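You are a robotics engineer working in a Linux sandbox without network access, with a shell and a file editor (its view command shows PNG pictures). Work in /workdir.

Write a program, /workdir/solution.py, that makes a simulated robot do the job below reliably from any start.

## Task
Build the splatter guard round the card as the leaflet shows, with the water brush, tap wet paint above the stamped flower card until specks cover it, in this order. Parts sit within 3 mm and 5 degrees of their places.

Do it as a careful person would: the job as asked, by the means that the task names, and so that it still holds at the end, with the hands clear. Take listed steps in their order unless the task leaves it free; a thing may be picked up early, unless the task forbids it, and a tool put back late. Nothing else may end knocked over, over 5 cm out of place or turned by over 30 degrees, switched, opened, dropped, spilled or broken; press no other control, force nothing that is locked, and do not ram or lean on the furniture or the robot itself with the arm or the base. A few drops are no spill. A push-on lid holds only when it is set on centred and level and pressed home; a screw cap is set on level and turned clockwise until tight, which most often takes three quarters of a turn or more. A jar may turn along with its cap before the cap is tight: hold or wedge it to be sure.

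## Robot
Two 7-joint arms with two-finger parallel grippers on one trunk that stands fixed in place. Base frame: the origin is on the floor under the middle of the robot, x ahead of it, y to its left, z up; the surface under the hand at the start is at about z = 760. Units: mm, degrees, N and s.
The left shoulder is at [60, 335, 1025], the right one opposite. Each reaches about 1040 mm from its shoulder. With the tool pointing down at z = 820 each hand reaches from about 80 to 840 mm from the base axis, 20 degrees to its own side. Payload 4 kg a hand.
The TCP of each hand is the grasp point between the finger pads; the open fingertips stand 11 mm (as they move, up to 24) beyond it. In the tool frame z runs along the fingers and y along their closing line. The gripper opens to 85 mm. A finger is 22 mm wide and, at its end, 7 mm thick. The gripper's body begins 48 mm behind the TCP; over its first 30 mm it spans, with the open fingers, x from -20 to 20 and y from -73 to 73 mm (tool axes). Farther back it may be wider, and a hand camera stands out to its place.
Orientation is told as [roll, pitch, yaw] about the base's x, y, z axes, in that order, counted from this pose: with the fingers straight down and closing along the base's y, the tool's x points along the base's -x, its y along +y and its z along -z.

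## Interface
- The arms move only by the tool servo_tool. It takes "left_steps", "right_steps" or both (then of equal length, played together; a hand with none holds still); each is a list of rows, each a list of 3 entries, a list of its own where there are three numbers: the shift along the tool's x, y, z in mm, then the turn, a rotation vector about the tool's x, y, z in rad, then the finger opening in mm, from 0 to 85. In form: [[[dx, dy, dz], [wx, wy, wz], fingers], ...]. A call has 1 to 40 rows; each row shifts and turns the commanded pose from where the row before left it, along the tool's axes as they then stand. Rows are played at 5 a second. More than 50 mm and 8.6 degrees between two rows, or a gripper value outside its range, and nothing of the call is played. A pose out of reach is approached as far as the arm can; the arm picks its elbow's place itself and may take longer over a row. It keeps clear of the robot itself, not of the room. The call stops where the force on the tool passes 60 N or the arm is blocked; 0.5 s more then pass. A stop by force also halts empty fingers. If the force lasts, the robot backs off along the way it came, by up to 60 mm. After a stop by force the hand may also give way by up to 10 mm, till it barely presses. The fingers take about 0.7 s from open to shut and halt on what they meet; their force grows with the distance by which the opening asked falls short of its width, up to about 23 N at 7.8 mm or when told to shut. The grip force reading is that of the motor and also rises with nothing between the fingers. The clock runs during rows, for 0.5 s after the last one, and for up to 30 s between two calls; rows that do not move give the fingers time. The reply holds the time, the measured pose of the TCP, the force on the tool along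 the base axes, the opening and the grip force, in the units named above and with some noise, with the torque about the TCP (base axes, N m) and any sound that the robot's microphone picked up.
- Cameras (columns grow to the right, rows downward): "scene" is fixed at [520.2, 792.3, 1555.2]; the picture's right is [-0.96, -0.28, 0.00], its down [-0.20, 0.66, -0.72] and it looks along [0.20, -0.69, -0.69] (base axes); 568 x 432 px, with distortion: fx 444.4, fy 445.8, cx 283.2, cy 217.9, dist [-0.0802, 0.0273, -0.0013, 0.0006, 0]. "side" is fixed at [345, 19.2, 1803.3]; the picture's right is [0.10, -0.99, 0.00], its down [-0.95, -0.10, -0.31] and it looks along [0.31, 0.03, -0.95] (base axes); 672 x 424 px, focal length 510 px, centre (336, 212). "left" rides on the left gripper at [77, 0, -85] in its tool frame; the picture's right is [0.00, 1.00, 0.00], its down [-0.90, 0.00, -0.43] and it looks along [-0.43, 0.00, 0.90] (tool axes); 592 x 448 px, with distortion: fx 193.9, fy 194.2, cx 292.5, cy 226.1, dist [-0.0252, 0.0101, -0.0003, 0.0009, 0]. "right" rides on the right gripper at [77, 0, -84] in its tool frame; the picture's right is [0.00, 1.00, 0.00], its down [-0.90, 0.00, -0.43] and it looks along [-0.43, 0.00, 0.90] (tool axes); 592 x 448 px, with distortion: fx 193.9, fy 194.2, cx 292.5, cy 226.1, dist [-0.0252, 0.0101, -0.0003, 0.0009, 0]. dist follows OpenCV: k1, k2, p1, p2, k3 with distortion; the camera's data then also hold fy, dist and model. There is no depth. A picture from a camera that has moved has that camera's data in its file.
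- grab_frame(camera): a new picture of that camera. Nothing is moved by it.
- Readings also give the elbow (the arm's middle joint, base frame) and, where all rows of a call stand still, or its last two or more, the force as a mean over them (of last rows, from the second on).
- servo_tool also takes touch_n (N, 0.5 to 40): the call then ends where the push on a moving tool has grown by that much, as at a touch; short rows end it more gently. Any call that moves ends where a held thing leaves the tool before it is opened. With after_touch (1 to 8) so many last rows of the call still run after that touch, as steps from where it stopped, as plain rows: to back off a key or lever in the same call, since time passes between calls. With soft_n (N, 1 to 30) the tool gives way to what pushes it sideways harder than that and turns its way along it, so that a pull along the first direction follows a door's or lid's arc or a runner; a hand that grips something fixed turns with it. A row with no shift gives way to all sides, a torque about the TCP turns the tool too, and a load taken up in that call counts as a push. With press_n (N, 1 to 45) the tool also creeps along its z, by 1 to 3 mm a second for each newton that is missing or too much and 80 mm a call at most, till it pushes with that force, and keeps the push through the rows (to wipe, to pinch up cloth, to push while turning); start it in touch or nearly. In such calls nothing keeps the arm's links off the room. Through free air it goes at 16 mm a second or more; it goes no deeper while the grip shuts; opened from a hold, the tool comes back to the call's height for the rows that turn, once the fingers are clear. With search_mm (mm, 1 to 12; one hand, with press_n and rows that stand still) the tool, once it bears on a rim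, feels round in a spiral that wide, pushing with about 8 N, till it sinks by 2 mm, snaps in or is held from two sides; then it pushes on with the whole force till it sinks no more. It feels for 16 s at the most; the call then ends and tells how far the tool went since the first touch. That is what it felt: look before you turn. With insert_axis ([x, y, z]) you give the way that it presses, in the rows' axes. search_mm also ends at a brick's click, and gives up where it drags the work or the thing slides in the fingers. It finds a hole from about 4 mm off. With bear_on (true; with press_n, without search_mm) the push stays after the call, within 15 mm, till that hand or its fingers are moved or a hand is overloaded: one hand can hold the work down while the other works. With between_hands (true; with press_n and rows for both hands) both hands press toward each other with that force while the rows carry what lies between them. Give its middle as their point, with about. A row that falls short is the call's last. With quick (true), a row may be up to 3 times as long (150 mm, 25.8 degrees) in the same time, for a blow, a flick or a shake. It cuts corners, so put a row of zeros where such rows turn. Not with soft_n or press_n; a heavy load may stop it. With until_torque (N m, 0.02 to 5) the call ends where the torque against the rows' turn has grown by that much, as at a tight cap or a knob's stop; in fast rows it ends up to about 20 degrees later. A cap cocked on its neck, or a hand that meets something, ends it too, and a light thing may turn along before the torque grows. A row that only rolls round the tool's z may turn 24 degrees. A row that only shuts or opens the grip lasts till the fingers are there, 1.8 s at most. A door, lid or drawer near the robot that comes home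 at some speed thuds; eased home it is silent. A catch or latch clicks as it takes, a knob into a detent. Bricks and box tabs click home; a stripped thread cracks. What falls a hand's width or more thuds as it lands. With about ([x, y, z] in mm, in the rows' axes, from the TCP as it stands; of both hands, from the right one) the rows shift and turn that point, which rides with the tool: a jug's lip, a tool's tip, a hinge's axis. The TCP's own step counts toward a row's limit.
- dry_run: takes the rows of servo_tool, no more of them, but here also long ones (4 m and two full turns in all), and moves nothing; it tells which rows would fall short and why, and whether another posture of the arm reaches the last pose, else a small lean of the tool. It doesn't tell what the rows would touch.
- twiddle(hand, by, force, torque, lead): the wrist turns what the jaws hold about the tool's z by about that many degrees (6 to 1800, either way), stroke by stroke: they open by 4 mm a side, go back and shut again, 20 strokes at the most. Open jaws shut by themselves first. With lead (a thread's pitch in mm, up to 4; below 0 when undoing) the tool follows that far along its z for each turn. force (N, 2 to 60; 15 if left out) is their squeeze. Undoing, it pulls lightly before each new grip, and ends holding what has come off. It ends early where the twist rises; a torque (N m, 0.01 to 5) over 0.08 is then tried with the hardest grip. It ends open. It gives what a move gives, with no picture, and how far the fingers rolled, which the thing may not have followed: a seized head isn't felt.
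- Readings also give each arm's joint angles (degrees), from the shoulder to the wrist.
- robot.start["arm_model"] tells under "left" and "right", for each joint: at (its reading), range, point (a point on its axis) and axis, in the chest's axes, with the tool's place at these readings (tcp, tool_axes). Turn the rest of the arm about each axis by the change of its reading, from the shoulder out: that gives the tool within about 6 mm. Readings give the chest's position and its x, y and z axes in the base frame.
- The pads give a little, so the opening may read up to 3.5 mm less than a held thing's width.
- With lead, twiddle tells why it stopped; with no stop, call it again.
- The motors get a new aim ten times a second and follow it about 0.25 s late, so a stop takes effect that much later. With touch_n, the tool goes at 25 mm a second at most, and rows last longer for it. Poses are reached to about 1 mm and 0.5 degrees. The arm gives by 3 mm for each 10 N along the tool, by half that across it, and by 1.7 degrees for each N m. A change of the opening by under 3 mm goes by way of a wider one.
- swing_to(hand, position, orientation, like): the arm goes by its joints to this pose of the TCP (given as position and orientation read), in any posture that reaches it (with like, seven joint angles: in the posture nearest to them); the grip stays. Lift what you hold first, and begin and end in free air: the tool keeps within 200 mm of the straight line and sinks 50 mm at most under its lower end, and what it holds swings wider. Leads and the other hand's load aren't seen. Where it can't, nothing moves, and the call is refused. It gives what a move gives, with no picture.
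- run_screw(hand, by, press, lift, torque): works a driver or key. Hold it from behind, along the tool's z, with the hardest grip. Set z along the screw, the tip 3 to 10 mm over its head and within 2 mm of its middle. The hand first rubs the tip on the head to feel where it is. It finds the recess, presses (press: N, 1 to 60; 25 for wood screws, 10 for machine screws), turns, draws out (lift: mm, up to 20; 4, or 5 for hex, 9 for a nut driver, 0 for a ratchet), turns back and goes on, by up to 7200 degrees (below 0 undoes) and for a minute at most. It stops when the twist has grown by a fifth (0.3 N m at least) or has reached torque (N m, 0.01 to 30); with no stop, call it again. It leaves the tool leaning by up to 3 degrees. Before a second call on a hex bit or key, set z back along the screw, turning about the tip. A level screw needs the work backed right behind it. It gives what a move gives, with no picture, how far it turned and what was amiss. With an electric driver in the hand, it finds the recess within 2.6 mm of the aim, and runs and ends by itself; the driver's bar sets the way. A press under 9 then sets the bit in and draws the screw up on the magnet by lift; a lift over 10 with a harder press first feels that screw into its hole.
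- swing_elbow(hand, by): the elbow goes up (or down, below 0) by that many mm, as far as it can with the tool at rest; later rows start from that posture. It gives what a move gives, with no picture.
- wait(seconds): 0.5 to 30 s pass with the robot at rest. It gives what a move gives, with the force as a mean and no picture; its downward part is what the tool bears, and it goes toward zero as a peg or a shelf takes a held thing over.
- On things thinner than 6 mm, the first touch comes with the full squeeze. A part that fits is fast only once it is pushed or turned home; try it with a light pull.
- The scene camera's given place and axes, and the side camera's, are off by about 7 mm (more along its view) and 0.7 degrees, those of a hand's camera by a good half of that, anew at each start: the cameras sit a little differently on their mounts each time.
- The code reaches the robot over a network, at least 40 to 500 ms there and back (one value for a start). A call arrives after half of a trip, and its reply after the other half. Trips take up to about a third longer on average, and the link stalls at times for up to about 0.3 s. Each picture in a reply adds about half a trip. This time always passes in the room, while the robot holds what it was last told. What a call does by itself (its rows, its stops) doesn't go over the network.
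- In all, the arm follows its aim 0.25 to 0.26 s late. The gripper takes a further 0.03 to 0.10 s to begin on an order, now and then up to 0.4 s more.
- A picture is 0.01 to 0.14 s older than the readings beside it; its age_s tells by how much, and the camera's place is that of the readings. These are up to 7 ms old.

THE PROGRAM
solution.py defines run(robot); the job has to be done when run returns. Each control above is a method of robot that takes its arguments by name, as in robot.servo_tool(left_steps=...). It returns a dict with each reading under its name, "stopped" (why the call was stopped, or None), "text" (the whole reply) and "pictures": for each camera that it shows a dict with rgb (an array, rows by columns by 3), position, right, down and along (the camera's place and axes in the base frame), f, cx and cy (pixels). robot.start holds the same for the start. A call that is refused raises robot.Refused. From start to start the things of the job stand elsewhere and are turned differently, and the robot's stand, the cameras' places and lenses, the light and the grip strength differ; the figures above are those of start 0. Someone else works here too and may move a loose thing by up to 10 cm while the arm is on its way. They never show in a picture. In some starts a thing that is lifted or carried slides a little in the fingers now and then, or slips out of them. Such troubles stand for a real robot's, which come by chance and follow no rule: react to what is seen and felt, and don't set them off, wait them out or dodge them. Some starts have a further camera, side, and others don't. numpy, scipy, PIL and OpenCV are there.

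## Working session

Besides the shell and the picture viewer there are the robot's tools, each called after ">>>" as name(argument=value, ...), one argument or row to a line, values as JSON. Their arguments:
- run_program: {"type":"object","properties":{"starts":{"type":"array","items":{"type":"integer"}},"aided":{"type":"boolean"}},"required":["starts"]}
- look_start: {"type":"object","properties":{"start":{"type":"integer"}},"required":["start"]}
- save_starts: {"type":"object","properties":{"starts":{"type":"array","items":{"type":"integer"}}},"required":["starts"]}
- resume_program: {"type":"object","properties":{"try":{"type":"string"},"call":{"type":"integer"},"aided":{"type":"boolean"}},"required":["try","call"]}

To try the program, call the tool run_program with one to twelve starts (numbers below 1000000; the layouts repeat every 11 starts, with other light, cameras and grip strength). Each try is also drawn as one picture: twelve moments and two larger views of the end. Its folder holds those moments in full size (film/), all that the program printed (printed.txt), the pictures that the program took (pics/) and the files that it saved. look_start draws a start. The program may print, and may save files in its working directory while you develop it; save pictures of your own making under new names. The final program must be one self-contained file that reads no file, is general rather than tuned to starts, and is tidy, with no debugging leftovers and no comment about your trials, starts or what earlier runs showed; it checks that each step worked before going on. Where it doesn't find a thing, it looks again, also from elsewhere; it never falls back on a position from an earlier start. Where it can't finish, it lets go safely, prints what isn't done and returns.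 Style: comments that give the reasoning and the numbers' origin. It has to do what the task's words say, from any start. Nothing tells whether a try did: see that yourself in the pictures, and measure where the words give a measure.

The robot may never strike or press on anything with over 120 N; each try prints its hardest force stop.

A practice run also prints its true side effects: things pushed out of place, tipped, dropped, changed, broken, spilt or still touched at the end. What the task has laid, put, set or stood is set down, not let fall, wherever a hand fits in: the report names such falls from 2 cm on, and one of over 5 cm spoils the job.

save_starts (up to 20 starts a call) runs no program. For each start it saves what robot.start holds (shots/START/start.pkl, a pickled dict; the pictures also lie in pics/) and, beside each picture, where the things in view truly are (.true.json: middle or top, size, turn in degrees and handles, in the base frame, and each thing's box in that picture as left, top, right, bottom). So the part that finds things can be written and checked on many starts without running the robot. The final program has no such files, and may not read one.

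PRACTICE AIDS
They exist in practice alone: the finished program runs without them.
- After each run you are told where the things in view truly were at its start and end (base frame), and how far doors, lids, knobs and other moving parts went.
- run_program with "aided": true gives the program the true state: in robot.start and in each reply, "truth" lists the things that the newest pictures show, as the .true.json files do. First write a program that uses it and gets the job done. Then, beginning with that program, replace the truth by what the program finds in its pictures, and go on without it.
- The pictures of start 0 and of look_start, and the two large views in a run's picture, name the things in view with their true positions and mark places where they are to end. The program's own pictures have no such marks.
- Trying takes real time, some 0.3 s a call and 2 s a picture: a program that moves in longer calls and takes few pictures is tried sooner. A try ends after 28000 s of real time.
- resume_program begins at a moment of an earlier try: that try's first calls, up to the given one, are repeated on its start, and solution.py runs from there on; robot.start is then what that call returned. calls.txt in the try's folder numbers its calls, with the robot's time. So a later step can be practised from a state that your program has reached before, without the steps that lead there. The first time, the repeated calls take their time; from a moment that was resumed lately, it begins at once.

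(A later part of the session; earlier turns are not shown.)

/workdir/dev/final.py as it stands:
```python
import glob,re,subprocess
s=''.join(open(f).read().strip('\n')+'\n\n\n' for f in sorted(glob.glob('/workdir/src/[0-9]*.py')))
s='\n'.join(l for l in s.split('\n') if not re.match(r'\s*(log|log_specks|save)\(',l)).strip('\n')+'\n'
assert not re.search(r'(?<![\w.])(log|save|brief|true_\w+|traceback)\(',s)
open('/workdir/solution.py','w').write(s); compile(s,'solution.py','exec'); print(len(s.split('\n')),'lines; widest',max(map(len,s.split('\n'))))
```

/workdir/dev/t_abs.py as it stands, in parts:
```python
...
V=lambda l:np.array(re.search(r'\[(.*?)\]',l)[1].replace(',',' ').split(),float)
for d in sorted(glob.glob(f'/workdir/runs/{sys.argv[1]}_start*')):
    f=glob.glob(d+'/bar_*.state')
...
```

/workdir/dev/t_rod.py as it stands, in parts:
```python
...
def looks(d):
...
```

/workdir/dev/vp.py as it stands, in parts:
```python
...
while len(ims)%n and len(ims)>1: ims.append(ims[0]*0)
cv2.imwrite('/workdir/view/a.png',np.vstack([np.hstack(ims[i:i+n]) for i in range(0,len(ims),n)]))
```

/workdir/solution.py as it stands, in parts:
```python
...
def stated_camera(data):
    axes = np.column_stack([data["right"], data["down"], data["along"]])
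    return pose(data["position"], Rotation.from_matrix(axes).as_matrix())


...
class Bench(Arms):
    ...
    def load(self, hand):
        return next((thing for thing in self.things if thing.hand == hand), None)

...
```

```bash
cd /workdir; python3 dev/final.py; python3 dev/lint.py; wc -l solution.py; awk 'length>120' solution.py | head; grep -n "log(\|save(\|true_" solution.py | grep -v "np.log" | head
```

```text
2304 lines; widest 120
unused globals []
unused attrs []
unknown self attrs {'HEADINGS'}
2303 solution.py
```

>>> run_program(
  starts=[259,260,261,262,263,264,265,266,267,268,269,270],
)

```text
start 259: the program ran to its end; ended at 995 s after 496 calls; force stops 0; side effects: none; picture: runs/089_start259/film.png
truly, at the start (base frame, mm): grooved post middle [547.0, -291.0, 801.0], turned -94.0 degrees; long guard panel middle [588.0, -38.0, 805.0], turned -1.0 degrees; grooved post middle [567.0, -150.0, 810.0], turned -134.0 degrees; long guard panel middle [587.0, -76.0, 805.0], turned -1.0 degrees; short guard panel middle [582.0, -114.0, 798.0], turned -1.0 degrees; wooden guard brace middle [580.0, -203.0, 774.0], turned -1.0 degrees; wooden tapping rod middle [580.0, -239.0, 786.0], turned -91.0 degrees; water brush middle [610.0, 66.0, 770.0], turned 90.0 degrees; stamped flower card middle [643.0, 228.0, 763.0], its own corners [[535.0, 272.0, 763.0], [536.0, 183.0, 763.0], [752.0, 185.0, 763.0], [751.0, 273.0, 763.0]], 100% lying open; small project board middle [582.0, -138.0, 773.0], turned -91.0 degrees; water brush head middle [540.0, 66.0, 770.0], turned 90.0 degrees; sponge middle [745.0, -375.0, 776.0]; paper towel middle [775.0, -230.0, 760.0], its own corners [[721.0, -169.0, 760.0], [710.0, -279.0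, 760.0], [829.0, -291.0, 760.0], [840.0, -182.0, 760.0]], 100% lying open; rinse jar middle [800.0, -100.0, 801.0], turned -90.0 degrees; cutting mat middle [701.0, 300.0, 761.0], turned -90.0 degrees
truly, at the end (base frame, mm): grooved post middle [776.0, 149.0, 808.0], turned 1.0 degrees; long guard panel middle [664.0, 309.0, 799.0], turned 0.0 degrees; grooved post middle [775.0, 309.0, 808.0], turned -91.0 degrees; long guard panel middle [665.0, 148.0, 799.0], turned 0.0 degrees; short guard panel middle [775.0, 229.0, 806.0], turned 90.0 degrees; wooden guard brace middle [775.0, 229.0, 842.0], turned 90.0 degrees; wooden tapping rod middle [596.0, 227.0, 823.0], turned 1.0 degrees; water brush middle [611.0, 63.0, 770.0], turned 89.0 degrees; stamped flower card middle [643.0, 228.0, 763.0], its own corners [[535.0, 272.0, 763.0], [536.0, 183.0, 763.0], [752.0, 185.0, 763.0], [751.0, 274.0, 763.0]], 100% lying open; water brush head middle [541.0, 64.0, 770.0], turned 89.0 degrees; cutting mat middle [701.0, 300.0, 761.0], turned -90.0 degrees; rinse jar middle [800.0, -100.0, 801.0], turned -90.0 degrees; brush cover middle [856.0, 44.0, 771.0], turned 20.0 degrees; small project board middle [582.0, -138.0, 773.0], turned -91.0 degrees; green guard rail middle [776.0, 229.0, 770.0], turned -90.0 degrees; porcelain palette middle [620.0, 485.0, 771.0], turned -55.0 degrees
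truly, parts that move: water brush tuft turns from 0 (shut) to 65 (open) degrees: 0 at the start, 0 to 0.2 on the way, 0.2 at the end
Done: finding the things.
Done: building the guard.
Done: spattering the card.
Done: the last check of the guard.

start 260: the program ran to its end; ended at 1403 s after 594 calls; force stops 0; side effects: none; picture: runs/089_start260/film.png
truly, at the start (base frame, mm): grooved post middle [561.0, -348.0, 801.0], turned -150.0 degrees; long guard panel middle [641.0, -85.0, 805.0], turned 0.0 degrees; grooved post middle [708.0, -336.0, 801.0], turned -3.0 degrees; long guard panel middle [641.0, -123.0, 805.0], turned 0.0 degrees; short guard panel middle [637.0, -161.0, 798.0], turned 0.0 degrees; wooden guard brace middle [637.0, -250.0, 774.0], turned 0.0 degrees; wooden tapping rod middle [637.0, -286.0, 786.0], turned -90.0 degrees; water brush middle [660.0, 16.0, 770.0], turned 90.0 degrees; stamped flower card middle [693.0, 178.0, 763.0], its own corners [[585.0, 222.0, 763.0], [586.0, 133.0, 763.0], [802.0, 135.0, 763.0], [801.0, 223.0, 763.0]], 100% lying open; small project board middle [637.0, -185.0, 773.0], turned -90.0 degrees; water brush head middle [590.0, 16.0, 770.0], turned 90.0 degrees; sponge middle [795.0, -425.0, 776.0]; paper towel middle [825.0, -280.0, 760.0], its own corners [[771.0, -219.0, 760.0], [760.0, -329.0, 760.0], [879.0, -341.0, 760.0], [890.0, -232.0, 760.0]], 100% lying open
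truly, at the end (base frame, mm): grooved post middle [826.0, 99.0, 808.0], turned -89.0 degrees; long guard panel middle [715.0, 258.0, 799.0], turned 1.0 degrees; grooved post middle [826.0, 259.0, 808.0], turned 178.0 degrees; long guard panel middle [716.0, 98.0, 799.0], turned 0.0 degrees; short guard panel middle [826.0, 179.0, 806.0], turned 90.0 degrees; wooden guard brace middle [826.0, 179.0, 842.0], turned 90.0 degrees; wooden tapping rod middle [646.0, 178.0, 823.0], turned -180.0 degrees; water brush middle [661.0, 14.0, 770.0], turned -90.0 degrees; stamped flower card middle [693.0, 178.0, 763.0], its own corners [[585.0, 222.0, 763.0], [586.0, 133.0, 763.0], [802.0, 135.0, 763.0], [801.0, 223.0, 763.0]], 100% lying open; water brush head middle [591.0, 14.0, 770.0], turned -90.0 degrees; water brush tuft middle [560.0, 14.0, 770.0], turned to -0.2 degrees (shut 0.0, open 65.0); cutting mat middle [751.0, 250.0, 761.0], turned -90.0 degrees; rinse jar middle [850.0, -150.0, 801.0], turned -90.0 degrees; brush cover middle [906.0, -6.0, 771.0], turned 20.0 degrees; small project board middle [637.0, -185.0, 773.0], turned -90.0 degrees; green guard rail middle [826.0, 179.0, 770.0], turned -90.0 degrees
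truly, parts that move: water brush tuft turns from 0 (shut) to 65 (open) degrees: 0 at the start, -0.3 to 0.3 on the way, -0.2 at the end; spare water brush tuft turns from 0 (shut) to 65 (open) degrees: 0 at the start, 0 to 0 on the way, 0 at the end
Done: finding the things.
Done: building the guard.
Mishap: the brush left the left hand.
Mishap: no hand can get at the brush.
Mishap: no hand can get at the brush.
Mishap: the palette is not where it was.
Done: spattering the card.
Done: the last check of the guard.

start 261: the program ran to its end; ended at 800 s after 387 calls; force stops 0; side effects: none; picture: runs/089_start261/film.png
truly, at the start (base frame, mm): grooved post middle [520.0, -170.0, 795.0], turned 9.0 degrees; long guard panel middle [590.0, 1.0, 805.0], turned -2.0 degrees; grooved post middle [669.0, -153.0, 810.0], turned 10.0 degrees; long guard panel middle [589.0, -37.0, 805.0], turned -2.0 degrees; short guard panel middle [583.0, -75.0, 798.0], turned -2.0 degrees; wooden guard brace middle [536.0, -299.0, 765.0], turned -6.0 degrees; wooden tapping rod middle [579.0, -199.0, 786.0], turned -92.0 degrees; water brush middle [610.0, 116.0, 770.0], turned 90.0 degrees; stamped flower card middle [643.0, 278.0, 763.0], its own corners [[535.0, 322.0, 763.0], [536.0, 233.0, 763.0], [752.0, 235.0, 763.0], [751.0, 323.0, 763.0]], 100% lying open; small project board middle [582.0, -99.0, 773.0], turned -92.0 degrees; water brush head middle [540.0, 116.0, 770.0], turned 90.0 degrees; sponge middle [745.0, -325.0, 776.0]; paper towel middle [775.0, -180.0, 760.0], its own corners [[721.0, -119.0, 760.0], [710.0, -229.0, 760.0], [829.0, -241.0, 760.0], [840.0, -132.0, 760.0]], 100% lying open; rinse jar middle [800.0, -50.0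, 801.0], turned -90.0 degrees; water jug middle [890.0, -310.0, 832.0], turned -30.0 degrees
truly, at the end (base frame, mm): grooved post middle [776.0, 199.0, 808.0], turned -90.0 degrees; long guard panel middle [665.0, 359.0, 799.0], turned 0.0 degrees; grooved post middle [776.0, 359.0, 808.0], turned 0.0 degrees; long guard panel middle [665.0, 198.0, 799.0], turned 0.0 degrees; short guard panel middle [776.0, 279.0, 806.0], turned 90.0 degrees; wooden guard brace middle [776.0, 279.0, 842.0], turned 90.0 degrees; wooden tapping rod middle [597.0, 280.0, 823.0], turned -180.0 degrees; water brush middle [610.0, 115.0, 770.0], turned 90.0 degrees; stamped flower card middle [643.0, 278.0, 763.0], its own corners [[535.0, 322.0, 763.0], [536.0, 233.0, 763.0], [752.0, 235.0, 763.0], [751.0, 324.0, 763.0]], 100% lying open; water brush head middle [541.0, 115.0, 770.0], turned 90.0 degrees; cutting mat middle [701.0, 350.0, 761.0], turned -90.0 degrees; rinse jar middle [800.0, -50.0, 801.0], turned -90.0 degrees; brush cover middle [856.0, 94.0, 771.0], turned 20.0 degrees; green guard rail middle [776.0, 279.0, 770.0], turned -90.0 degrees; small project board middle [582.0, -99.0, 773.0], turned -92.0 degrees; porcelain palette middle [620.0, 535.0, 771.0], turned -55.0 degrees
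truly, parts that move: water brush tuft turns from 0 (shut) to 65 (open) degrees: 0 at the start, 0 to 0.3 on the way, 0.3 at the end; heat tool switch slides from 0 (shut) to 8 (open) mm: 0 at the start, 0 to 0 on the way, 0 at the end
Done: finding the things.
Done: building the guard.
Done: spattering the card.
Done: the last check of the guard.

start 262: the program ran to its end; ended at 915 s after 443 calls; force stops 0; side effects: none; picture: runs/089_start262/film.png
truly, at the start (base frame, mm): grooved post middle [622.0, -355.0, 801.0], turned -130.0 degrees; long guard panel middle [586.0, -103.0, 805.0], turned 0.0 degrees; grooved post middle [558.0, -364.0, 801.0], turned -77.0 degrees; long guard panel middle [586.0, -141.0, 805.0], turned 0.0 degrees; short guard panel middle [582.0, -179.0, 798.0], turned 0.0 degrees; wooden guard brace middle [583.0, -268.0, 774.0], turned 0.0 degrees; wooden tapping rod middle [583.0, -303.0, 786.0], turned -90.0 degrees; water brush middle [610.0, 16.0, 770.0], turned 90.0 degrees; stamped flower card middle [643.0, 178.0, 763.0], its own corners [[535.0, 222.0, 763.0], [536.0, 133.0, 763.0], [752.0, 135.0, 763.0], [751.0, 223.0, 763.0]], 100% lying open; water brush head middle [540.0, 16.0, 770.0], turned 90.0 degrees; sponge middle [745.0, -425.0, 776.0]; small project board middle [582.0, -203.0, 773.0], turned -90.0 degrees; cutting mat middle [701.0, 250.0, 761.0], turned -90.0 degrees; paper towel middle [775.0, -280.0, 760.0], its own corners [[721.0, -219.0, 760.0], [710.0, -329.0, 760.0], [829.0, -341.0, 760.0], [840.0, -232.0, 760.0]], 100% lying open; water jug middle [890.0, -410.0, 832.0], turned -30.0 degrees; green guard rail middle [776.0, 179.0, 770.0], turned -90.0 degrees
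truly, at the end (base frame, mm): grooved post middle [776.0, 258.0, 808.0], turned 1.0 degrees; long guard panel middle [665.0, 258.0, 799.0], turned 0.0 degrees; grooved post middle [777.0, 99.0, 808.0], turned 2.0 degrees; long guard panel middle [666.0, 98.0, 799.0], turned 0.0 degrees; short guard panel middle [776.0, 179.0, 806.0], turned 90.0 degrees; wooden guard brace middle [776.0, 178.0, 842.0], turned 90.0 degrees; wooden tapping rod middle [597.0, 177.0, 823.0], turned -180.0 degrees; water brush middle [618.0, 14.0, 770.0], turned 90.0 degrees; stamped flower card middle [643.0, 178.0, 763.0], its own corners [[535.0, 222.0, 763.0], [536.0, 133.0, 763.0], [752.0, 135.0, 763.0], [751.0, 224.0, 763.0]], 100% lying open; water brush head middle [548.0, 14.0, 770.0], turned 90.0 degrees; cutting mat middle [701.0, 250.0, 761.0], turned -90.0 degrees; rinse jar middle [800.0, -150.0, 801.0], turned -90.0 degrees; brush cover middle [856.0, -6.0, 771.0], turned 20.0 degrees; green guard rail middle [777.0, 179.0, 770.0], turned -90.0 degrees; small project board middle [582.0, -203.0, 773.0], turned -90.0 degrees; porcelain palette middle [620.0, 435.0, 771.0], turned -55.0 degrees
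truly, parts that move: water brush tuft turns from 0 (shut) to 65 (open) degrees: 0 at the start, 0 to 0.4 on the way, 0.4 at the end; black lamp head turns from 0 (shut) to 35 (open) degrees: -0 at the start, -0 to -0 on the way, -0 at the end
Done: finding the things.
Done: building the guard.
Done: spattering the card.
Done: the last check of the guard.

start 263: the program ran to its end; ended at 954 s after 474 calls; force stops 0; side effects: none; picture: runs/089_start263/film.png
truly, at the start (base frame, mm): grooved post middle [500.0, -216.0, 799.0], turned -10.0 degrees; long guard panel middle [591.0, -35.0, 805.0], turned 0.0 degrees; grooved post middle [657.0, -153.0, 812.0], turned -90.0 degrees; long guard panel middle [591.0, -73.0, 805.0], turned 0.0 degrees; short guard panel middle [587.0, -111.0, 798.0], turned 0.0 degrees; wooden guard brace middle [583.0, -355.0, 765.0], turned -42.0 degrees; wooden tapping rod middle [587.0, -235.0, 786.0], turned -89.0 degrees; water brush middle [610.0, 66.0, 770.0], turned 90.0 degrees; stamped flower card middle [643.0, 228.0, 763.0], its own corners [[535.0, 272.0, 763.0], [536.0, 183.0, 763.0], [752.0, 185.0, 763.0], [751.0, 273.0, 763.0]], 100% lying open; water brush head middle [540.0, 66.0, 770.0], turned 90.0 degrees; small project board middle [587.0, -135.0, 773.0], turned -90.0 degrees; sponge middle [745.0, -375.0, 776.0]
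truly, at the end (base frame, mm): grooved post middle [776.0, 149.0, 808.0], turned 90.0 degrees; long guard panel middle [664.0, 309.0, 799.0], turned 0.0 degrees; grooved post middle [777.0, 309.0, 808.0], turned 0.0 degrees; long guard panel middle [665.0, 149.0, 799.0], turned 0.0 degrees; short guard panel middle [776.0, 228.0, 806.0], turned 90.0 degrees; wooden guard brace middle [776.0, 228.0, 842.0], turned 90.0 degrees; wooden tapping rod middle [596.0, 228.0, 823.0], turned 0.0 degrees; water brush middle [609.0, 64.0, 770.0], turned 90.0 degrees; stamped flower card middle [643.0, 228.0, 763.0], its own corners [[535.0, 272.0, 763.0], [536.0, 183.0, 763.0], [752.0, 185.0, 763.0], [751.0, 274.0, 763.0]], 100% lying open; water brush head middle [539.0, 65.0, 770.0], turned 90.0 degrees; water brush tuft middle [507.0, 65.0, 770.0], turned to 0.2 degrees (shut 0.0, open 65.0); cutting mat middle [701.0, 300.0, 761.0], turned -90.0 degrees; rinse jar middle [800.0, -100.0, 801.0], turned -90.0 degrees; brush cover middle [856.0, 44.0, 771.0], turned 20.0 degrees; small project board middle [587.0, -135.0, 773.0], turned -90.0 degrees; green guard rail middle [776.0, 229.0, 770.0], turned -90.0 degrees
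truly, parts that move: water brush tuft turns from 0 (shut) to 65 (open) degrees: 0 at the start, -0.1 to 0.3 on the way, 0.2 at the end; heat tool switch slides from 0 (shut) to 8 (open) mm: 0 at the start, 0 to 0 on the way, 0 at the end; white lamp head turns from 0 (shut) to 35 (open) degrees: -0 at the start, -0 to -0 on the way, -0 at the end
Done: finding the things.
Done: building the guard.
Done: spattering the card.
Done: the last check of the guard.

start 264: the program ran to its end; ended at 1124 s after 527 calls; force stops 0; side effects: none; picture: runs/089_start264/film.png
truly, at the start (base frame, mm): grooved post middle [617.0, -103.0, 812.0], turned -90.0 degrees; long guard panel middle [691.0, 15.0, 805.0], turned 0.0 degrees; grooved post middle [618.0, -248.0, 801.0], turned -38.0 degrees; long guard panel middle [691.0, -23.0, 805.0], turned 0.0 degrees; short guard panel middle [687.0, -61.0, 798.0], turned 0.0 degrees; wooden guard brace middle [687.0, -150.0, 774.0], turned 0.0 degrees; wooden tapping rod middle [687.0, -186.0, 786.0], turned -90.0 degrees; water brush middle [710.0, 116.0, 770.0], turned 90.0 degrees; stamped flower card middle [743.0, 278.0, 763.0], its own corners [[635.0, 322.0, 763.0], [636.0, 233.0, 763.0], [852.0, 235.0, 763.0], [851.0, 323.0, 763.0]], 100% lying open; water brush head middle [640.0, 116.0, 770.0], turned 90.0 degrees; small project board middle [687.0, -85.0, 773.0], turned -90.0 degrees
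truly, at the end (base frame, mm): grooved post middle [876.0, 359.0, 808.0], turned 0.0 degrees; long guard panel middle [765.0, 359.0, 800.0], turned 0.0 degrees; grooved post middle [876.0, 199.0, 808.0], turned 0.0 degrees; long guard panel middle [765.0, 198.0, 799.0], turned 0.0 degrees; short guard panel middle [876.0, 279.0, 806.0], turned 90.0 degrees; wooden guard brace middle [876.0, 278.0, 842.0], turned 90.0 degrees; wooden tapping rod middle [696.0, 278.0, 823.0], turned -180.0 degrees; water brush middle [713.0, 115.0, 770.0], turned 89.0 degrees; stamped flower card middle [743.0, 278.0, 763.0], its own corners [[635.0, 322.0, 763.0], [636.0, 233.0, 763.0], [852.0, 235.0, 763.0], [851.0, 323.0, 763.0]], 100% lying open; water brush head middle [644.0, 116.0, 770.0], turned 89.0 degrees; water brush tuft middle [612.0, 116.0, 770.0], turned to 0.3 degrees (shut 0.0, open 65.0); cutting mat middle [801.0, 350.0, 761.0], turned -90.0 degrees; rinse jar middle [900.0, -50.0, 801.0], turned -90.0 degrees; brush cover middle [956.0, 94.0, 771.0], turned 20.0 degrees; small project board middle [687.0, -85.0, 773.0], turned -90.0 degrees; green guard rail middle [876.0, 279.0, 770.0], turned -90.0 degrees
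truly, parts that move: water brush tuft turns from 0 (shut) to 65 (open) degrees: 0 at the start, -0.1 to 0.3 on the way, 0.3 at the end; heat tool switch slides from 0 (shut) to 8 (open) mm: 0 at the start, 0 to 0 on the way, 0 at the end; black lamp head turns from 0 (shut) to 35 (open) degrees: -0 at the start, -0 to -0 on the way, -0 at the end
Done: finding the things.
Done: building the guard.
Done: spattering the card.
Done: the last check of the guard.

start 265: the program ran to its end; ended at 987 s after 514 calls; force stops 0; side effects: none; picture: runs/089_start265/film.png
truly, at the start (base frame, mm): grooved post middle [741.0, -101.0, 774.0], turned -85.0 degrees; long guard panel middle [596.0, 8.0, 805.0], turned 0.0 degrees; grooved post middle [607.0, -244.0, 801.0], turned 145.0 degrees; long guard panel middle [595.0, -30.0, 805.0], turned 0.0 degrees; short guard panel middle [591.0, -68.0, 798.0], turned 0.0 degrees; wooden guard brace middle [591.0, -158.0, 774.0], turned 0.0 degrees; wooden tapping rod middle [591.0, -193.0, 786.0], turned -90.0 degrees; water brush middle [610.0, 116.0, 770.0], turned 90.0 degrees; stamped flower card middle [643.0, 278.0, 763.0], its own corners [[535.0, 322.0, 763.0], [536.0, 233.0, 763.0], [752.0, 235.0, 763.0], [751.0, 323.0, 763.0]], 100% lying open; water brush head middle [540.0, 116.0, 770.0], turned 90.0 degrees; small project board middle [591.0, -92.0, 773.0], turned -90.0 degrees; sponge middle [745.0, -325.0, 776.0]; paper towel middle [775.0, -180.0, 760.0], its own corners [[721.0, -119.0, 760.0], [710.0, -229.0, 760.0], [829.0, -241.0, 760.0], [840.0, -132.0, 760.0]], 100% lying open; cutting mat middle [701.0, 350.0, 761.0], turned -90.0 degrees
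truly, at the end (base frame, mm): grooved post middle [776.0, 359.0, 808.0], turned -90.0 degrees; long guard panel middle [665.0, 358.0, 799.0], turned 0.0 degrees; grooved post middle [776.0, 198.0, 808.0], turned -179.0 degrees; long guard panel middle [666.0, 199.0, 799.0], turned 0.0 degrees; short guard panel middle [776.0, 278.0, 806.0], turned 90.0 degrees; wooden guard brace middle [776.0, 279.0, 842.0], turned 90.0 degrees; wooden tapping rod middle [596.0, 278.0, 823.0], turned -180.0 degrees; water brush middle [610.0, 114.0, 770.0], turned 90.0 degrees; stamped flower card middle [643.0, 278.0, 763.0], its own corners [[535.0, 322.0, 763.0], [536.0, 233.0, 763.0], [752.0, 235.0, 763.0], [751.0, 324.0, 763.0]], 100% lying open; water brush head middle [540.0, 114.0, 770.0], turned 90.0 degrees; cutting mat middle [701.0, 350.0, 761.0], turned -90.0 degrees; rinse jar middle [800.0, -50.0, 801.0], turned -90.0 degrees; brush cover middle [856.0, 94.0, 771.0], turned 20.0 degrees; small project board middle [591.0, -93.0, 773.0], turned -90.0 degrees; green guard rail middle [776.0, 279.0, 770.0], turned -90.0 degrees; porcelain palette middle [620.0, 535.0, 771.0], turned -55.0 degrees
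truly, parts that move: water brush tuft turns from 0 (shut) to 65 (open) degrees: 0 at the start, 0 to 0.3 on the way, 0.2 at the end; spare water brush tuft turns from 0 (shut) to 65 (open) degrees: 0 at the start, 0 to 0 on the way, 0 at the end
Done: finding the things.
Done: building the guard.
Done: spattering the card.
Done: the last check of the guard.

start 266: the program ran to its end; ended at 988 s after 509 calls; force stops 0; side effects: none; picture: runs/089_start266/film.png
truly, at the start (base frame, mm): grooved post middle [470.0, -250.0, 778.0], turned 117.0 degrees; long guard panel middle [625.0, -93.0, 805.0], turned -1.0 degrees; grooved post middle [603.0, -244.0, 783.0], turned -79.0 degrees; long guard panel middle [625.0, -131.0, 805.0], turned -1.0 degrees; short guard panel middle [620.0, -169.0, 798.0], turned -1.0 degrees; wooden guard brace middle [618.0, -405.0, 765.0], turned 169.0 degrees; wooden tapping rod middle [619.0, -293.0, 786.0], turned -91.0 degrees; water brush middle [660.0, 16.0, 770.0], turned 90.0 degrees; stamped flower card middle [693.0, 178.0, 763.0], its own corners [[585.0, 222.0, 763.0], [586.0, 133.0, 763.0], [802.0, 135.0, 763.0], [801.0, 223.0, 763.0]], 100% lying open; water brush head middle [590.0, 16.0, 770.0], turned 90.0 degrees; small project board middle [620.0, -193.0, 773.0], turned -91.0 degrees; cutting mat middle [751.0, 250.0, 761.0], turned -90.0 degrees; green guard rail middle [826.0, 179.0, 770.0], turned -90.0 degrees; black lamp head middle [955.0, -58.0, 1188.0], turned to -0.0 degrees (shut 0.0, open 35.0)
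truly, at the end (base frame, mm): grooved post middle [826.0, 259.0, 808.0], turned 179.0 degrees; long guard panel middle [716.0, 260.0, 799.0], turned 0.0 degrees; grooved post middle [825.0, 99.0, 808.0], turned 179.0 degrees; long guard panel middle [715.0, 99.0, 799.0], turned 0.0 degrees; short guard panel middle [826.0, 179.0, 806.0], turned 90.0 degrees; wooden guard brace middle [826.0, 179.0, 842.0], turned -90.0 degrees; wooden tapping rod middle [646.0, 180.0, 823.0], turned 180.0 degrees; water brush middle [660.0, 15.0, 770.0], turned 90.0 degrees; stamped flower card middle [693.0, 178.0, 763.0], its own corners [[585.0, 222.0, 763.0], [586.0, 133.0, 763.0], [802.0, 135.0, 763.0], [801.0, 223.0, 763.0]], 100% lying open; water brush head middle [590.0, 15.0, 770.0], turned 90.0 degrees; water brush tuft middle [559.0, 15.0, 770.0], turned to 0.2 degrees (shut 0.0, open 65.0); cutting mat middle [751.0, 250.0, 761.0], turned -90.0 degrees; rinse jar middle [850.0, -150.0, 801.0], turned -90.0 degrees; brush cover middle [906.0, -6.0, 771.0], turned 20.0 degrees; green guard rail middle [826.0, 179.0, 770.0], turned -90.0 degrees; small project board middle [620.0, -193.0, 773.0], turned -91.0 degrees
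truly, parts that move: black lamp head turns from 0 (shut) to 35 (open) degrees: -0 at the start, -0 to -0 on the way, -0 at the end; water brush tuft turns from 0 (shut) to 65 (open) degrees: 0 at the start, 0 to 0.3 on the way, 0.2 at the end; heat tool switch slides from 0 (shut) to 8 (open) mm: 0 at the start, 0 to 0 on the way, 0 at the end
Done: finding the things.
Mishap: the post is not where it was.
Mishap: the post left the right hand.
Done: building the guard.
Done: spattering the card.
Done: the last check of the guard.

start 267: the program ran to its end; ended at 972 s after 485 calls; force stops 0; side effects: none; picture: runs/089_start267/film.png
truly, at the start (base frame, mm): grooved post middle [653.0, -344.0, 801.0], turned 88.0 degrees; long guard panel middle [591.0, -85.0, 805.0], turned 0.0 degrees; grooved post middle [608.0, -352.0, 801.0], turned -80.0 degrees; long guard panel middle [591.0, -123.0, 805.0], turned 0.0 degrees; short guard panel middle [587.0, -161.0, 798.0], turned 0.0 degrees; wooden guard brace middle [587.0, -250.0, 774.0], turned 0.0 degrees; wooden tapping rod middle [587.0, -286.0, 786.0], turned -90.0 degrees; water brush middle [610.0, 16.0, 770.0], turned 90.0 degrees; stamped flower card middle [643.0, 179.0, 763.0], its own corners [[535.0, 222.0, 763.0], [536.0, 133.0, 763.0], [752.0, 135.0, 763.0], [751.0, 224.0, 763.0]], 100% lying open; water brush head middle [540.0, 16.0, 770.0], turned 90.0 degrees; small project board middle [587.0, -185.0, 773.0], turned -90.0 degrees; sponge middle [745.0, -425.0, 776.0]; paper towel middle [775.0, -280.0, 760.0], its own corners [[721.0, -219.0, 760.0], [710.0, -328.0, 760.0], [829.0, -341.0, 760.0], [840.0, -232.0, 760.0]], 100% lying open; cutting mat middle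 [701.0, 250.0, 761.0], turned -90.0 degrees; water jug middle [890.0, -410.0, 832.0], turned -30.0 degrees; green guard rail middle [776.0, 179.0, 770.0], turned -90.0 degrees
truly, at the end (base frame, mm): grooved post middle [776.0, 259.0, 808.0], turned -91.0 degrees; long guard panel middle [663.0, 259.0, 799.0], turned 0.0 degrees; grooved post middle [776.0, 99.0, 808.0], turned 0.0 degrees; long guard panel middle [665.0, 99.0, 799.0], turned 0.0 degrees; short guard panel middle [775.0, 179.0, 806.0], turned 90.0 degrees; wooden guard brace middle [775.0, 179.0, 842.0], turned 90.0 degrees; wooden tapping rod middle [595.0, 178.0, 823.0], turned 0.0 degrees; water brush middle [612.0, 15.0, 770.0], turned -90.0 degrees; stamped flower card middle [643.0, 179.0, 763.0], its own corners [[535.0, 222.0, 763.0], [536.0, 133.0, 763.0], [752.0, 135.0, 763.0], [751.0, 224.0, 763.0]], 100% lying open; water brush head middle [542.0, 15.0, 770.0], turned -90.0 degrees; water brush tuft middle [510.0, 15.0, 770.0], turned to 0.1 degrees (shut 0.0, open 65.0); cutting mat middle [701.0, 250.0, 761.0], turned -90.0 degrees; rinse jar middle [800.0, -150.0, 801.0], turned -90.0 degrees; brush cover middle [856.0, -6.0, 771.0], turned 20.0 degrees; small project board middle [587.0, -185.0, 773.0], turned -90.0 degrees; green guard rail middle [776.0, 179.0, 770.0], turned -90.0 degrees
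truly, parts that move: water brush tuft turns from 0 (shut) to 65 (open) degrees: 0 at the start, 0 to 0.3 on the way, 0.1 at the end; spare water brush tuft turns from 0 (shut) to 65 (open) degrees: 0 at the start, 0 to 0 on the way, 0 at the end; black lamp head turns from 0 (shut) to 35 (open) degrees: -0 at the start, -0 to -0 on the way, -0 at the end; heat tool switch slides from 0 (shut) to 8 (open) mm: 0 at the start, 0 to 0 on the way, 0 at the end; white lamp head turns from 0 (shut) to 35 (open) degrees: -0 at the start, -0 to -0 on the way, -0 at the end
Done: finding the things.
Done: building the guard.
Done: spattering the card.
Done: the last check of the guard.

start 268: the program ran to its end; ended at 1246 s after 617 calls; force stops 0; side effects: none; picture: runs/089_start268/film.png
truly, at the start (base frame, mm): grooved post middle [552.0, -289.0, 801.0], turned -176.0 degrees; long guard panel middle [627.0, -41.0, 805.0], turned 0.0 degrees; grooved post middle [628.0, -324.0, 801.0], turned 136.0 degrees; long guard panel middle [627.0, -79.0, 805.0], turned 0.0 degrees; short guard panel middle [623.0, -117.0, 798.0], turned 0.0 degrees; wooden guard brace middle [622.0, -206.0, 774.0], turned 0.0 degrees; wooden tapping rod middle [622.0, -241.0, 786.0], turned -90.0 degrees; water brush middle [660.0, 66.0, 770.0], turned 90.0 degrees; stamped flower card middle [693.0, 228.0, 763.0], its own corners [[585.0, 272.0, 763.0], [586.0, 183.0, 763.0], [802.0, 185.0, 763.0], [801.0, 273.0, 763.0]], 100% lying open; water brush head middle [590.0, 66.0, 770.0], turned 90.0 degrees; small project board middle [623.0, -141.0, 773.0], turned -90.0 degrees
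truly, at the end (base frame, mm): grooved post middle [826.0, 309.0, 808.0], turned -91.0 degrees; long guard panel middle [716.0, 309.0, 799.0], turned 0.0 degrees; grooved post middle [826.0, 149.0, 808.0], turned -180.0 degrees; long guard panel middle [716.0, 149.0, 799.0], turned 0.0 degrees; short guard panel middle [826.0, 228.0, 806.0], turned 90.0 degrees; wooden guard brace middle [826.0, 228.0, 842.0], turned 90.0 degrees; wooden tapping rod middle [646.0, 228.0, 823.0], turned 180.0 degrees; water brush middle [660.0, 64.0, 770.0], turned 91.0 degrees; stamped flower card middle [693.0, 228.0, 763.0], its own corners [[585.0, 272.0, 763.0], [586.0, 183.0, 763.0], [802.0, 185.0, 763.0], [801.0, 273.0, 763.0]], 100% lying open; water brush head middle [591.0, 63.0, 770.0], turned 91.0 degrees; water brush tuft middle [559.0, 62.0, 770.0], turned to 0.3 degrees (shut 0.0, open 65.0); cutting mat middle [751.0, 300.0, 761.0], turned -90.0 degrees; rinse jar middle [850.0, -100.0, 801.0], turned -90.0 degrees; brush cover middle [906.0, 44.0, 771.0], turned 20.0 degrees; green guard rail middle [826.0, 229.0, 770.0], turned -90.0 degrees; small project board middle [623.0, -141.0, 773.0], turned -90.0 degrees
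truly, parts that move: water brush tuft turns from 0 (shut) to 65 (open) degrees: 0 at the start, 0 to 0.3 on the way, 0.3 at the end
Done: finding the things.
Done: building the guard.
Mishap: the brush left the left hand.
Mishap: the brush left the left hand.
Mishap: the palette is not where it was.
Done: spattering the card.
Done: the last check of the guard.

start 269: the program ran to its end; ended at 1066 s after 518 calls; force stops 0; side effects: none; picture: runs/089_start269/film.png
truly, at the start (base frame, mm): grooved post middle [562.0, -167.0, 810.0], turned 177.0 degrees; long guard panel middle [591.0, -35.0, 805.0], turned 0.0 degrees; grooved post middle [663.0, -213.0, 796.0], turned -179.0 degrees; long guard panel middle [591.0, -73.0, 805.0], turned 0.0 degrees; short guard panel middle [587.0, -111.0, 798.0], turned 0.0 degrees; wooden guard brace middle [551.0, -308.0, 765.0], turned 176.0 degrees; wooden tapping rod middle [587.0, -235.0, 786.0], turned -90.0 degrees; water brush middle [610.0, 66.0, 770.0], turned 90.0 degrees; stamped flower card middle [643.0, 228.0, 763.0], its own corners [[535.0, 272.0, 763.0], [536.0, 183.0, 763.0], [752.0, 185.0, 763.0], [751.0, 273.0, 763.0]], 100% lying open; water brush head middle [540.0, 66.0, 770.0], turned 90.0 degrees; small project board middle [587.0, -135.0, 773.0], turned -90.0 degrees; sponge middle [745.0, -375.0, 776.0]; paper towel middle [775.0, -230.0, 760.0], its own corners [[721.0, -169.0, 760.0], [710.0, -279.0, 760.0], [829.0, -291.0, 760.0], [840.0, -182.0, 760.0]], 100% lying open; cutting mat middle [701.0, 300.0, 761.0], turned -90.0 degrees
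truly, at the end (base frame, mm): grooved post middle [776.0, 149.0, 808.0], turned -1.0 degrees; long guard panel middle [666.0, 309.0, 799.0], turned 0.0 degrees; grooved post middle [776.0, 309.0, 808.0], turned 0.0 degrees; long guard panel middle [666.0, 149.0, 799.0], turned 0.0 degrees; short guard panel middle [776.0, 230.0, 806.0], turned 90.0 degrees; wooden guard brace middle [777.0, 229.0, 842.0], turned -90.0 degrees; wooden tapping rod middle [597.0, 230.0, 823.0], turned -180.0 degrees; water brush middle [610.0, 64.0, 770.0], turned 90.0 degrees; stamped flower card middle [647.0, 233.0, 763.0], its own corners [[537.0, 272.0, 763.0], [541.0, 183.0, 763.0], [757.0, 194.0, 763.0], [753.0, 282.0, 763.0]], 100% lying open; water brush head middle [540.0, 63.0, 770.0], turned 90.0 degrees; water brush tuft middle [509.0, 63.0, 770.0], turned to 0.2 degrees (shut 0.0, open 65.0); cutting mat middle [701.0, 300.0, 761.0], turned -90.0 degrees; rinse jar middle [800.0, -100.0, 801.0], turned -90.0 degrees; brush cover middle [856.0, 44.0, 771.0], turned 20.0 degrees; small project board middle [587.0, -135.0, 773.0], turned -90.0 degrees; green guard rail middle [776.0, 229.0, 770.0], turned -90.0 degrees
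truly, parts that move: water brush tuft turns from 0 (shut) to 65 (open) degrees: 0 at the start, 0 to 0.4 on the way, 0.2 at the end; heat tool switch slides from 0 (shut) to 8 (open) mm: 0 at the start, 0 to 0 on the way, 0 at the end
Done: finding the things.
Mishap: the post left the left hand.
Mishap: the post left the left hand.
Mishap: the rod does not sit right.
Done: building the guard.
Done: spattering the card.
Done: the last check of the guard.

start 270: the program ran to its end; ended at 977 s after 438 calls; force stops 0; side effects: none; picture: runs/089_start270/film.png
truly, at the start (base frame, mm): grooved post middle [547.0, -291.0, 801.0], turned -94.0 degrees; long guard panel middle [588.0, -38.0, 805.0], turned -1.0 degrees; grooved post middle [567.0, -150.0, 810.0], turned -134.0 degrees; long guard panel middle [587.0, -76.0, 805.0], turned -1.0 degrees; short guard panel middle [582.0, -114.0, 798.0], turned -1.0 degrees; wooden guard brace middle [580.0, -203.0, 774.0], turned -1.0 degrees; wooden tapping rod middle [580.0, -239.0, 786.0], turned -91.0 degrees; water brush middle [610.0, 66.0, 770.0], turned 90.0 degrees; stamped flower card middle [643.0, 228.0, 763.0], its own corners [[535.0, 272.0, 763.0], [536.0, 183.0, 763.0], [752.0, 185.0, 763.0], [751.0, 273.0, 763.0]], 100% lying open; sponge middle [745.0, -375.0, 776.0]; water brush head middle [540.0, 66.0, 770.0], turned 90.0 degrees; small project board middle [582.0, -138.0, 773.0], turned -91.0 degrees; paper towel middle [775.0, -230.0, 760.0], its own corners [[721.0, -169.0, 760.0], [710.0, -279.0, 760.0], [829.0, -291.0, 760.0], [840.0, -182.0, 760.0]], 100% lying open; water jug middle [890.0, -360.0, 832.0], turned -30.0 degrees; cutting mat middle [701.0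, 300.0, 761.0], turned -90.0 degrees; rinse jar middle [800.0, -100.0, 801.0], turned -90.0 degrees
truly, at the end (base frame, mm): grooved post middle [776.0, 149.0, 808.0], turned 0.0 degrees; long guard panel middle [664.0, 308.0, 799.0], turned 0.0 degrees; grooved post middle [776.0, 309.0, 808.0], turned -90.0 degrees; long guard panel middle [665.0, 149.0, 799.0], turned 0.0 degrees; short guard panel middle [776.0, 229.0, 806.0], turned 90.0 degrees; wooden guard brace middle [775.0, 229.0, 842.0], turned 90.0 degrees; wooden tapping rod middle [596.0, 228.0, 823.0], turned -180.0 degrees; water brush middle [609.0, 65.0, 770.0], turned 90.0 degrees; stamped flower card middle [643.0, 228.0, 763.0], its own corners [[535.0, 272.0, 763.0], [536.0, 183.0, 763.0], [752.0, 185.0, 763.0], [751.0, 273.0, 763.0]], 100% lying open; water brush head middle [540.0, 65.0, 770.0], turned 90.0 degrees; cutting mat middle [701.0, 300.0, 761.0], turned -90.0 degrees; rinse jar middle [800.0, -100.0, 801.0], turned -90.0 degrees; brush cover middle [856.0, 44.0, 771.0], turned 20.0 degrees; small project board middle [582.0, -139.0, 773.0], turned -91.0 degrees; green guard rail middle [776.0, 229.0, 770.0], turned -90.0 degrees; porcelain palette middle [620.0, 485.0, 771.0], turned -55.0 degrees
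truly, parts that move: water brush tuft turns from 0 (shut) to 65 (open) degrees: 0 at the start, 0 to 0.3 on the way, 0.2 at the end; heat tool switch slides from 0 (shut) to 8 (open) mm: 0 at the start, 0 to 0 on the way, 0 at the end; white lamp head turns from 0 (shut) to 35 (open) degrees: -0 at the start, -0 to -0 on the way, -0 at the end
Done: finding the things.
Done: building the guard.
Done: spattering the card.
Done: the last check of the guard.
```

```bash
cd /workdir; cp solution.py old/final_089.py; cp -r src old/src_089; cat > dev/final_cards.py <<'E'
import sys,glob,json,cv2,numpy as np
RAILS={0:(876,279),1:(776,279),8:(776,279),2:(826,179),7:(826,179),3:(776,179),9:(776,179),4:(826,229),5:(776,229),6:(776,229),10:(776,229)}
ims=[]
for d in sorted(glob.glob(f'/workdir/runs/{sys.argv[1]}_start*')):
    s=int(d.split('start')[-1]); c=np.array([*RAILS[s%11],763.4])-(133,0,0); looks=[]
    for f in sorted(glob.glob(d+'/pics/*_right.json')):
        j=json.load(open(f)); p=np.array(j['position'])-c
        if -150<p[0]<-40 and abs(p[1])<45 and p[2]<215 and j['along'][2]<-0.9: looks.append((f,j))
    f,j=looks[-1]; xs,ys=np.meshgrid(np.arange(-122,122,.4),np.arange(62,-62,-.4))
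    P=np.stack([xs,ys,0*xs],-1)+c-j['position']; Q=P@np.array([j['right'],j['down'],j['along']]).T
    uv=cv2.projectPoints(Q.reshape(-1,3),np.zeros(3),np.zeros(3),np.array([[j['f'],0,j['cx']],[0,j.get('fy',j['f']),j['cy']],[0,0,1]]),np.array(j.get('dist',[0]*5),float))[0].reshape(*xs.shape,2).astype(np.float32)
    im=cv2.remap(cv2.imread(f[:-4]+'png'),uv[...,0],uv[...,1],cv2.INTER_CUBIC).astype(float)
    im=np.clip(im*215/np.median(im[100:200,150:450].reshape(-1,3),0),0,255).astype(np.uint8)
    cv2.putText(im,f'{s} ({len(looks)} looks)',(5,22),0,.7,(0,255,255),2); ims.append(im)
cv2.imwrite('/workdir/view/a.png',np.vstack([np.hstack(ims[i:i+3]) for i in range(0,12,3)]))
E
python3 dev/final_cards.py 089
```

```text
(no output)
```

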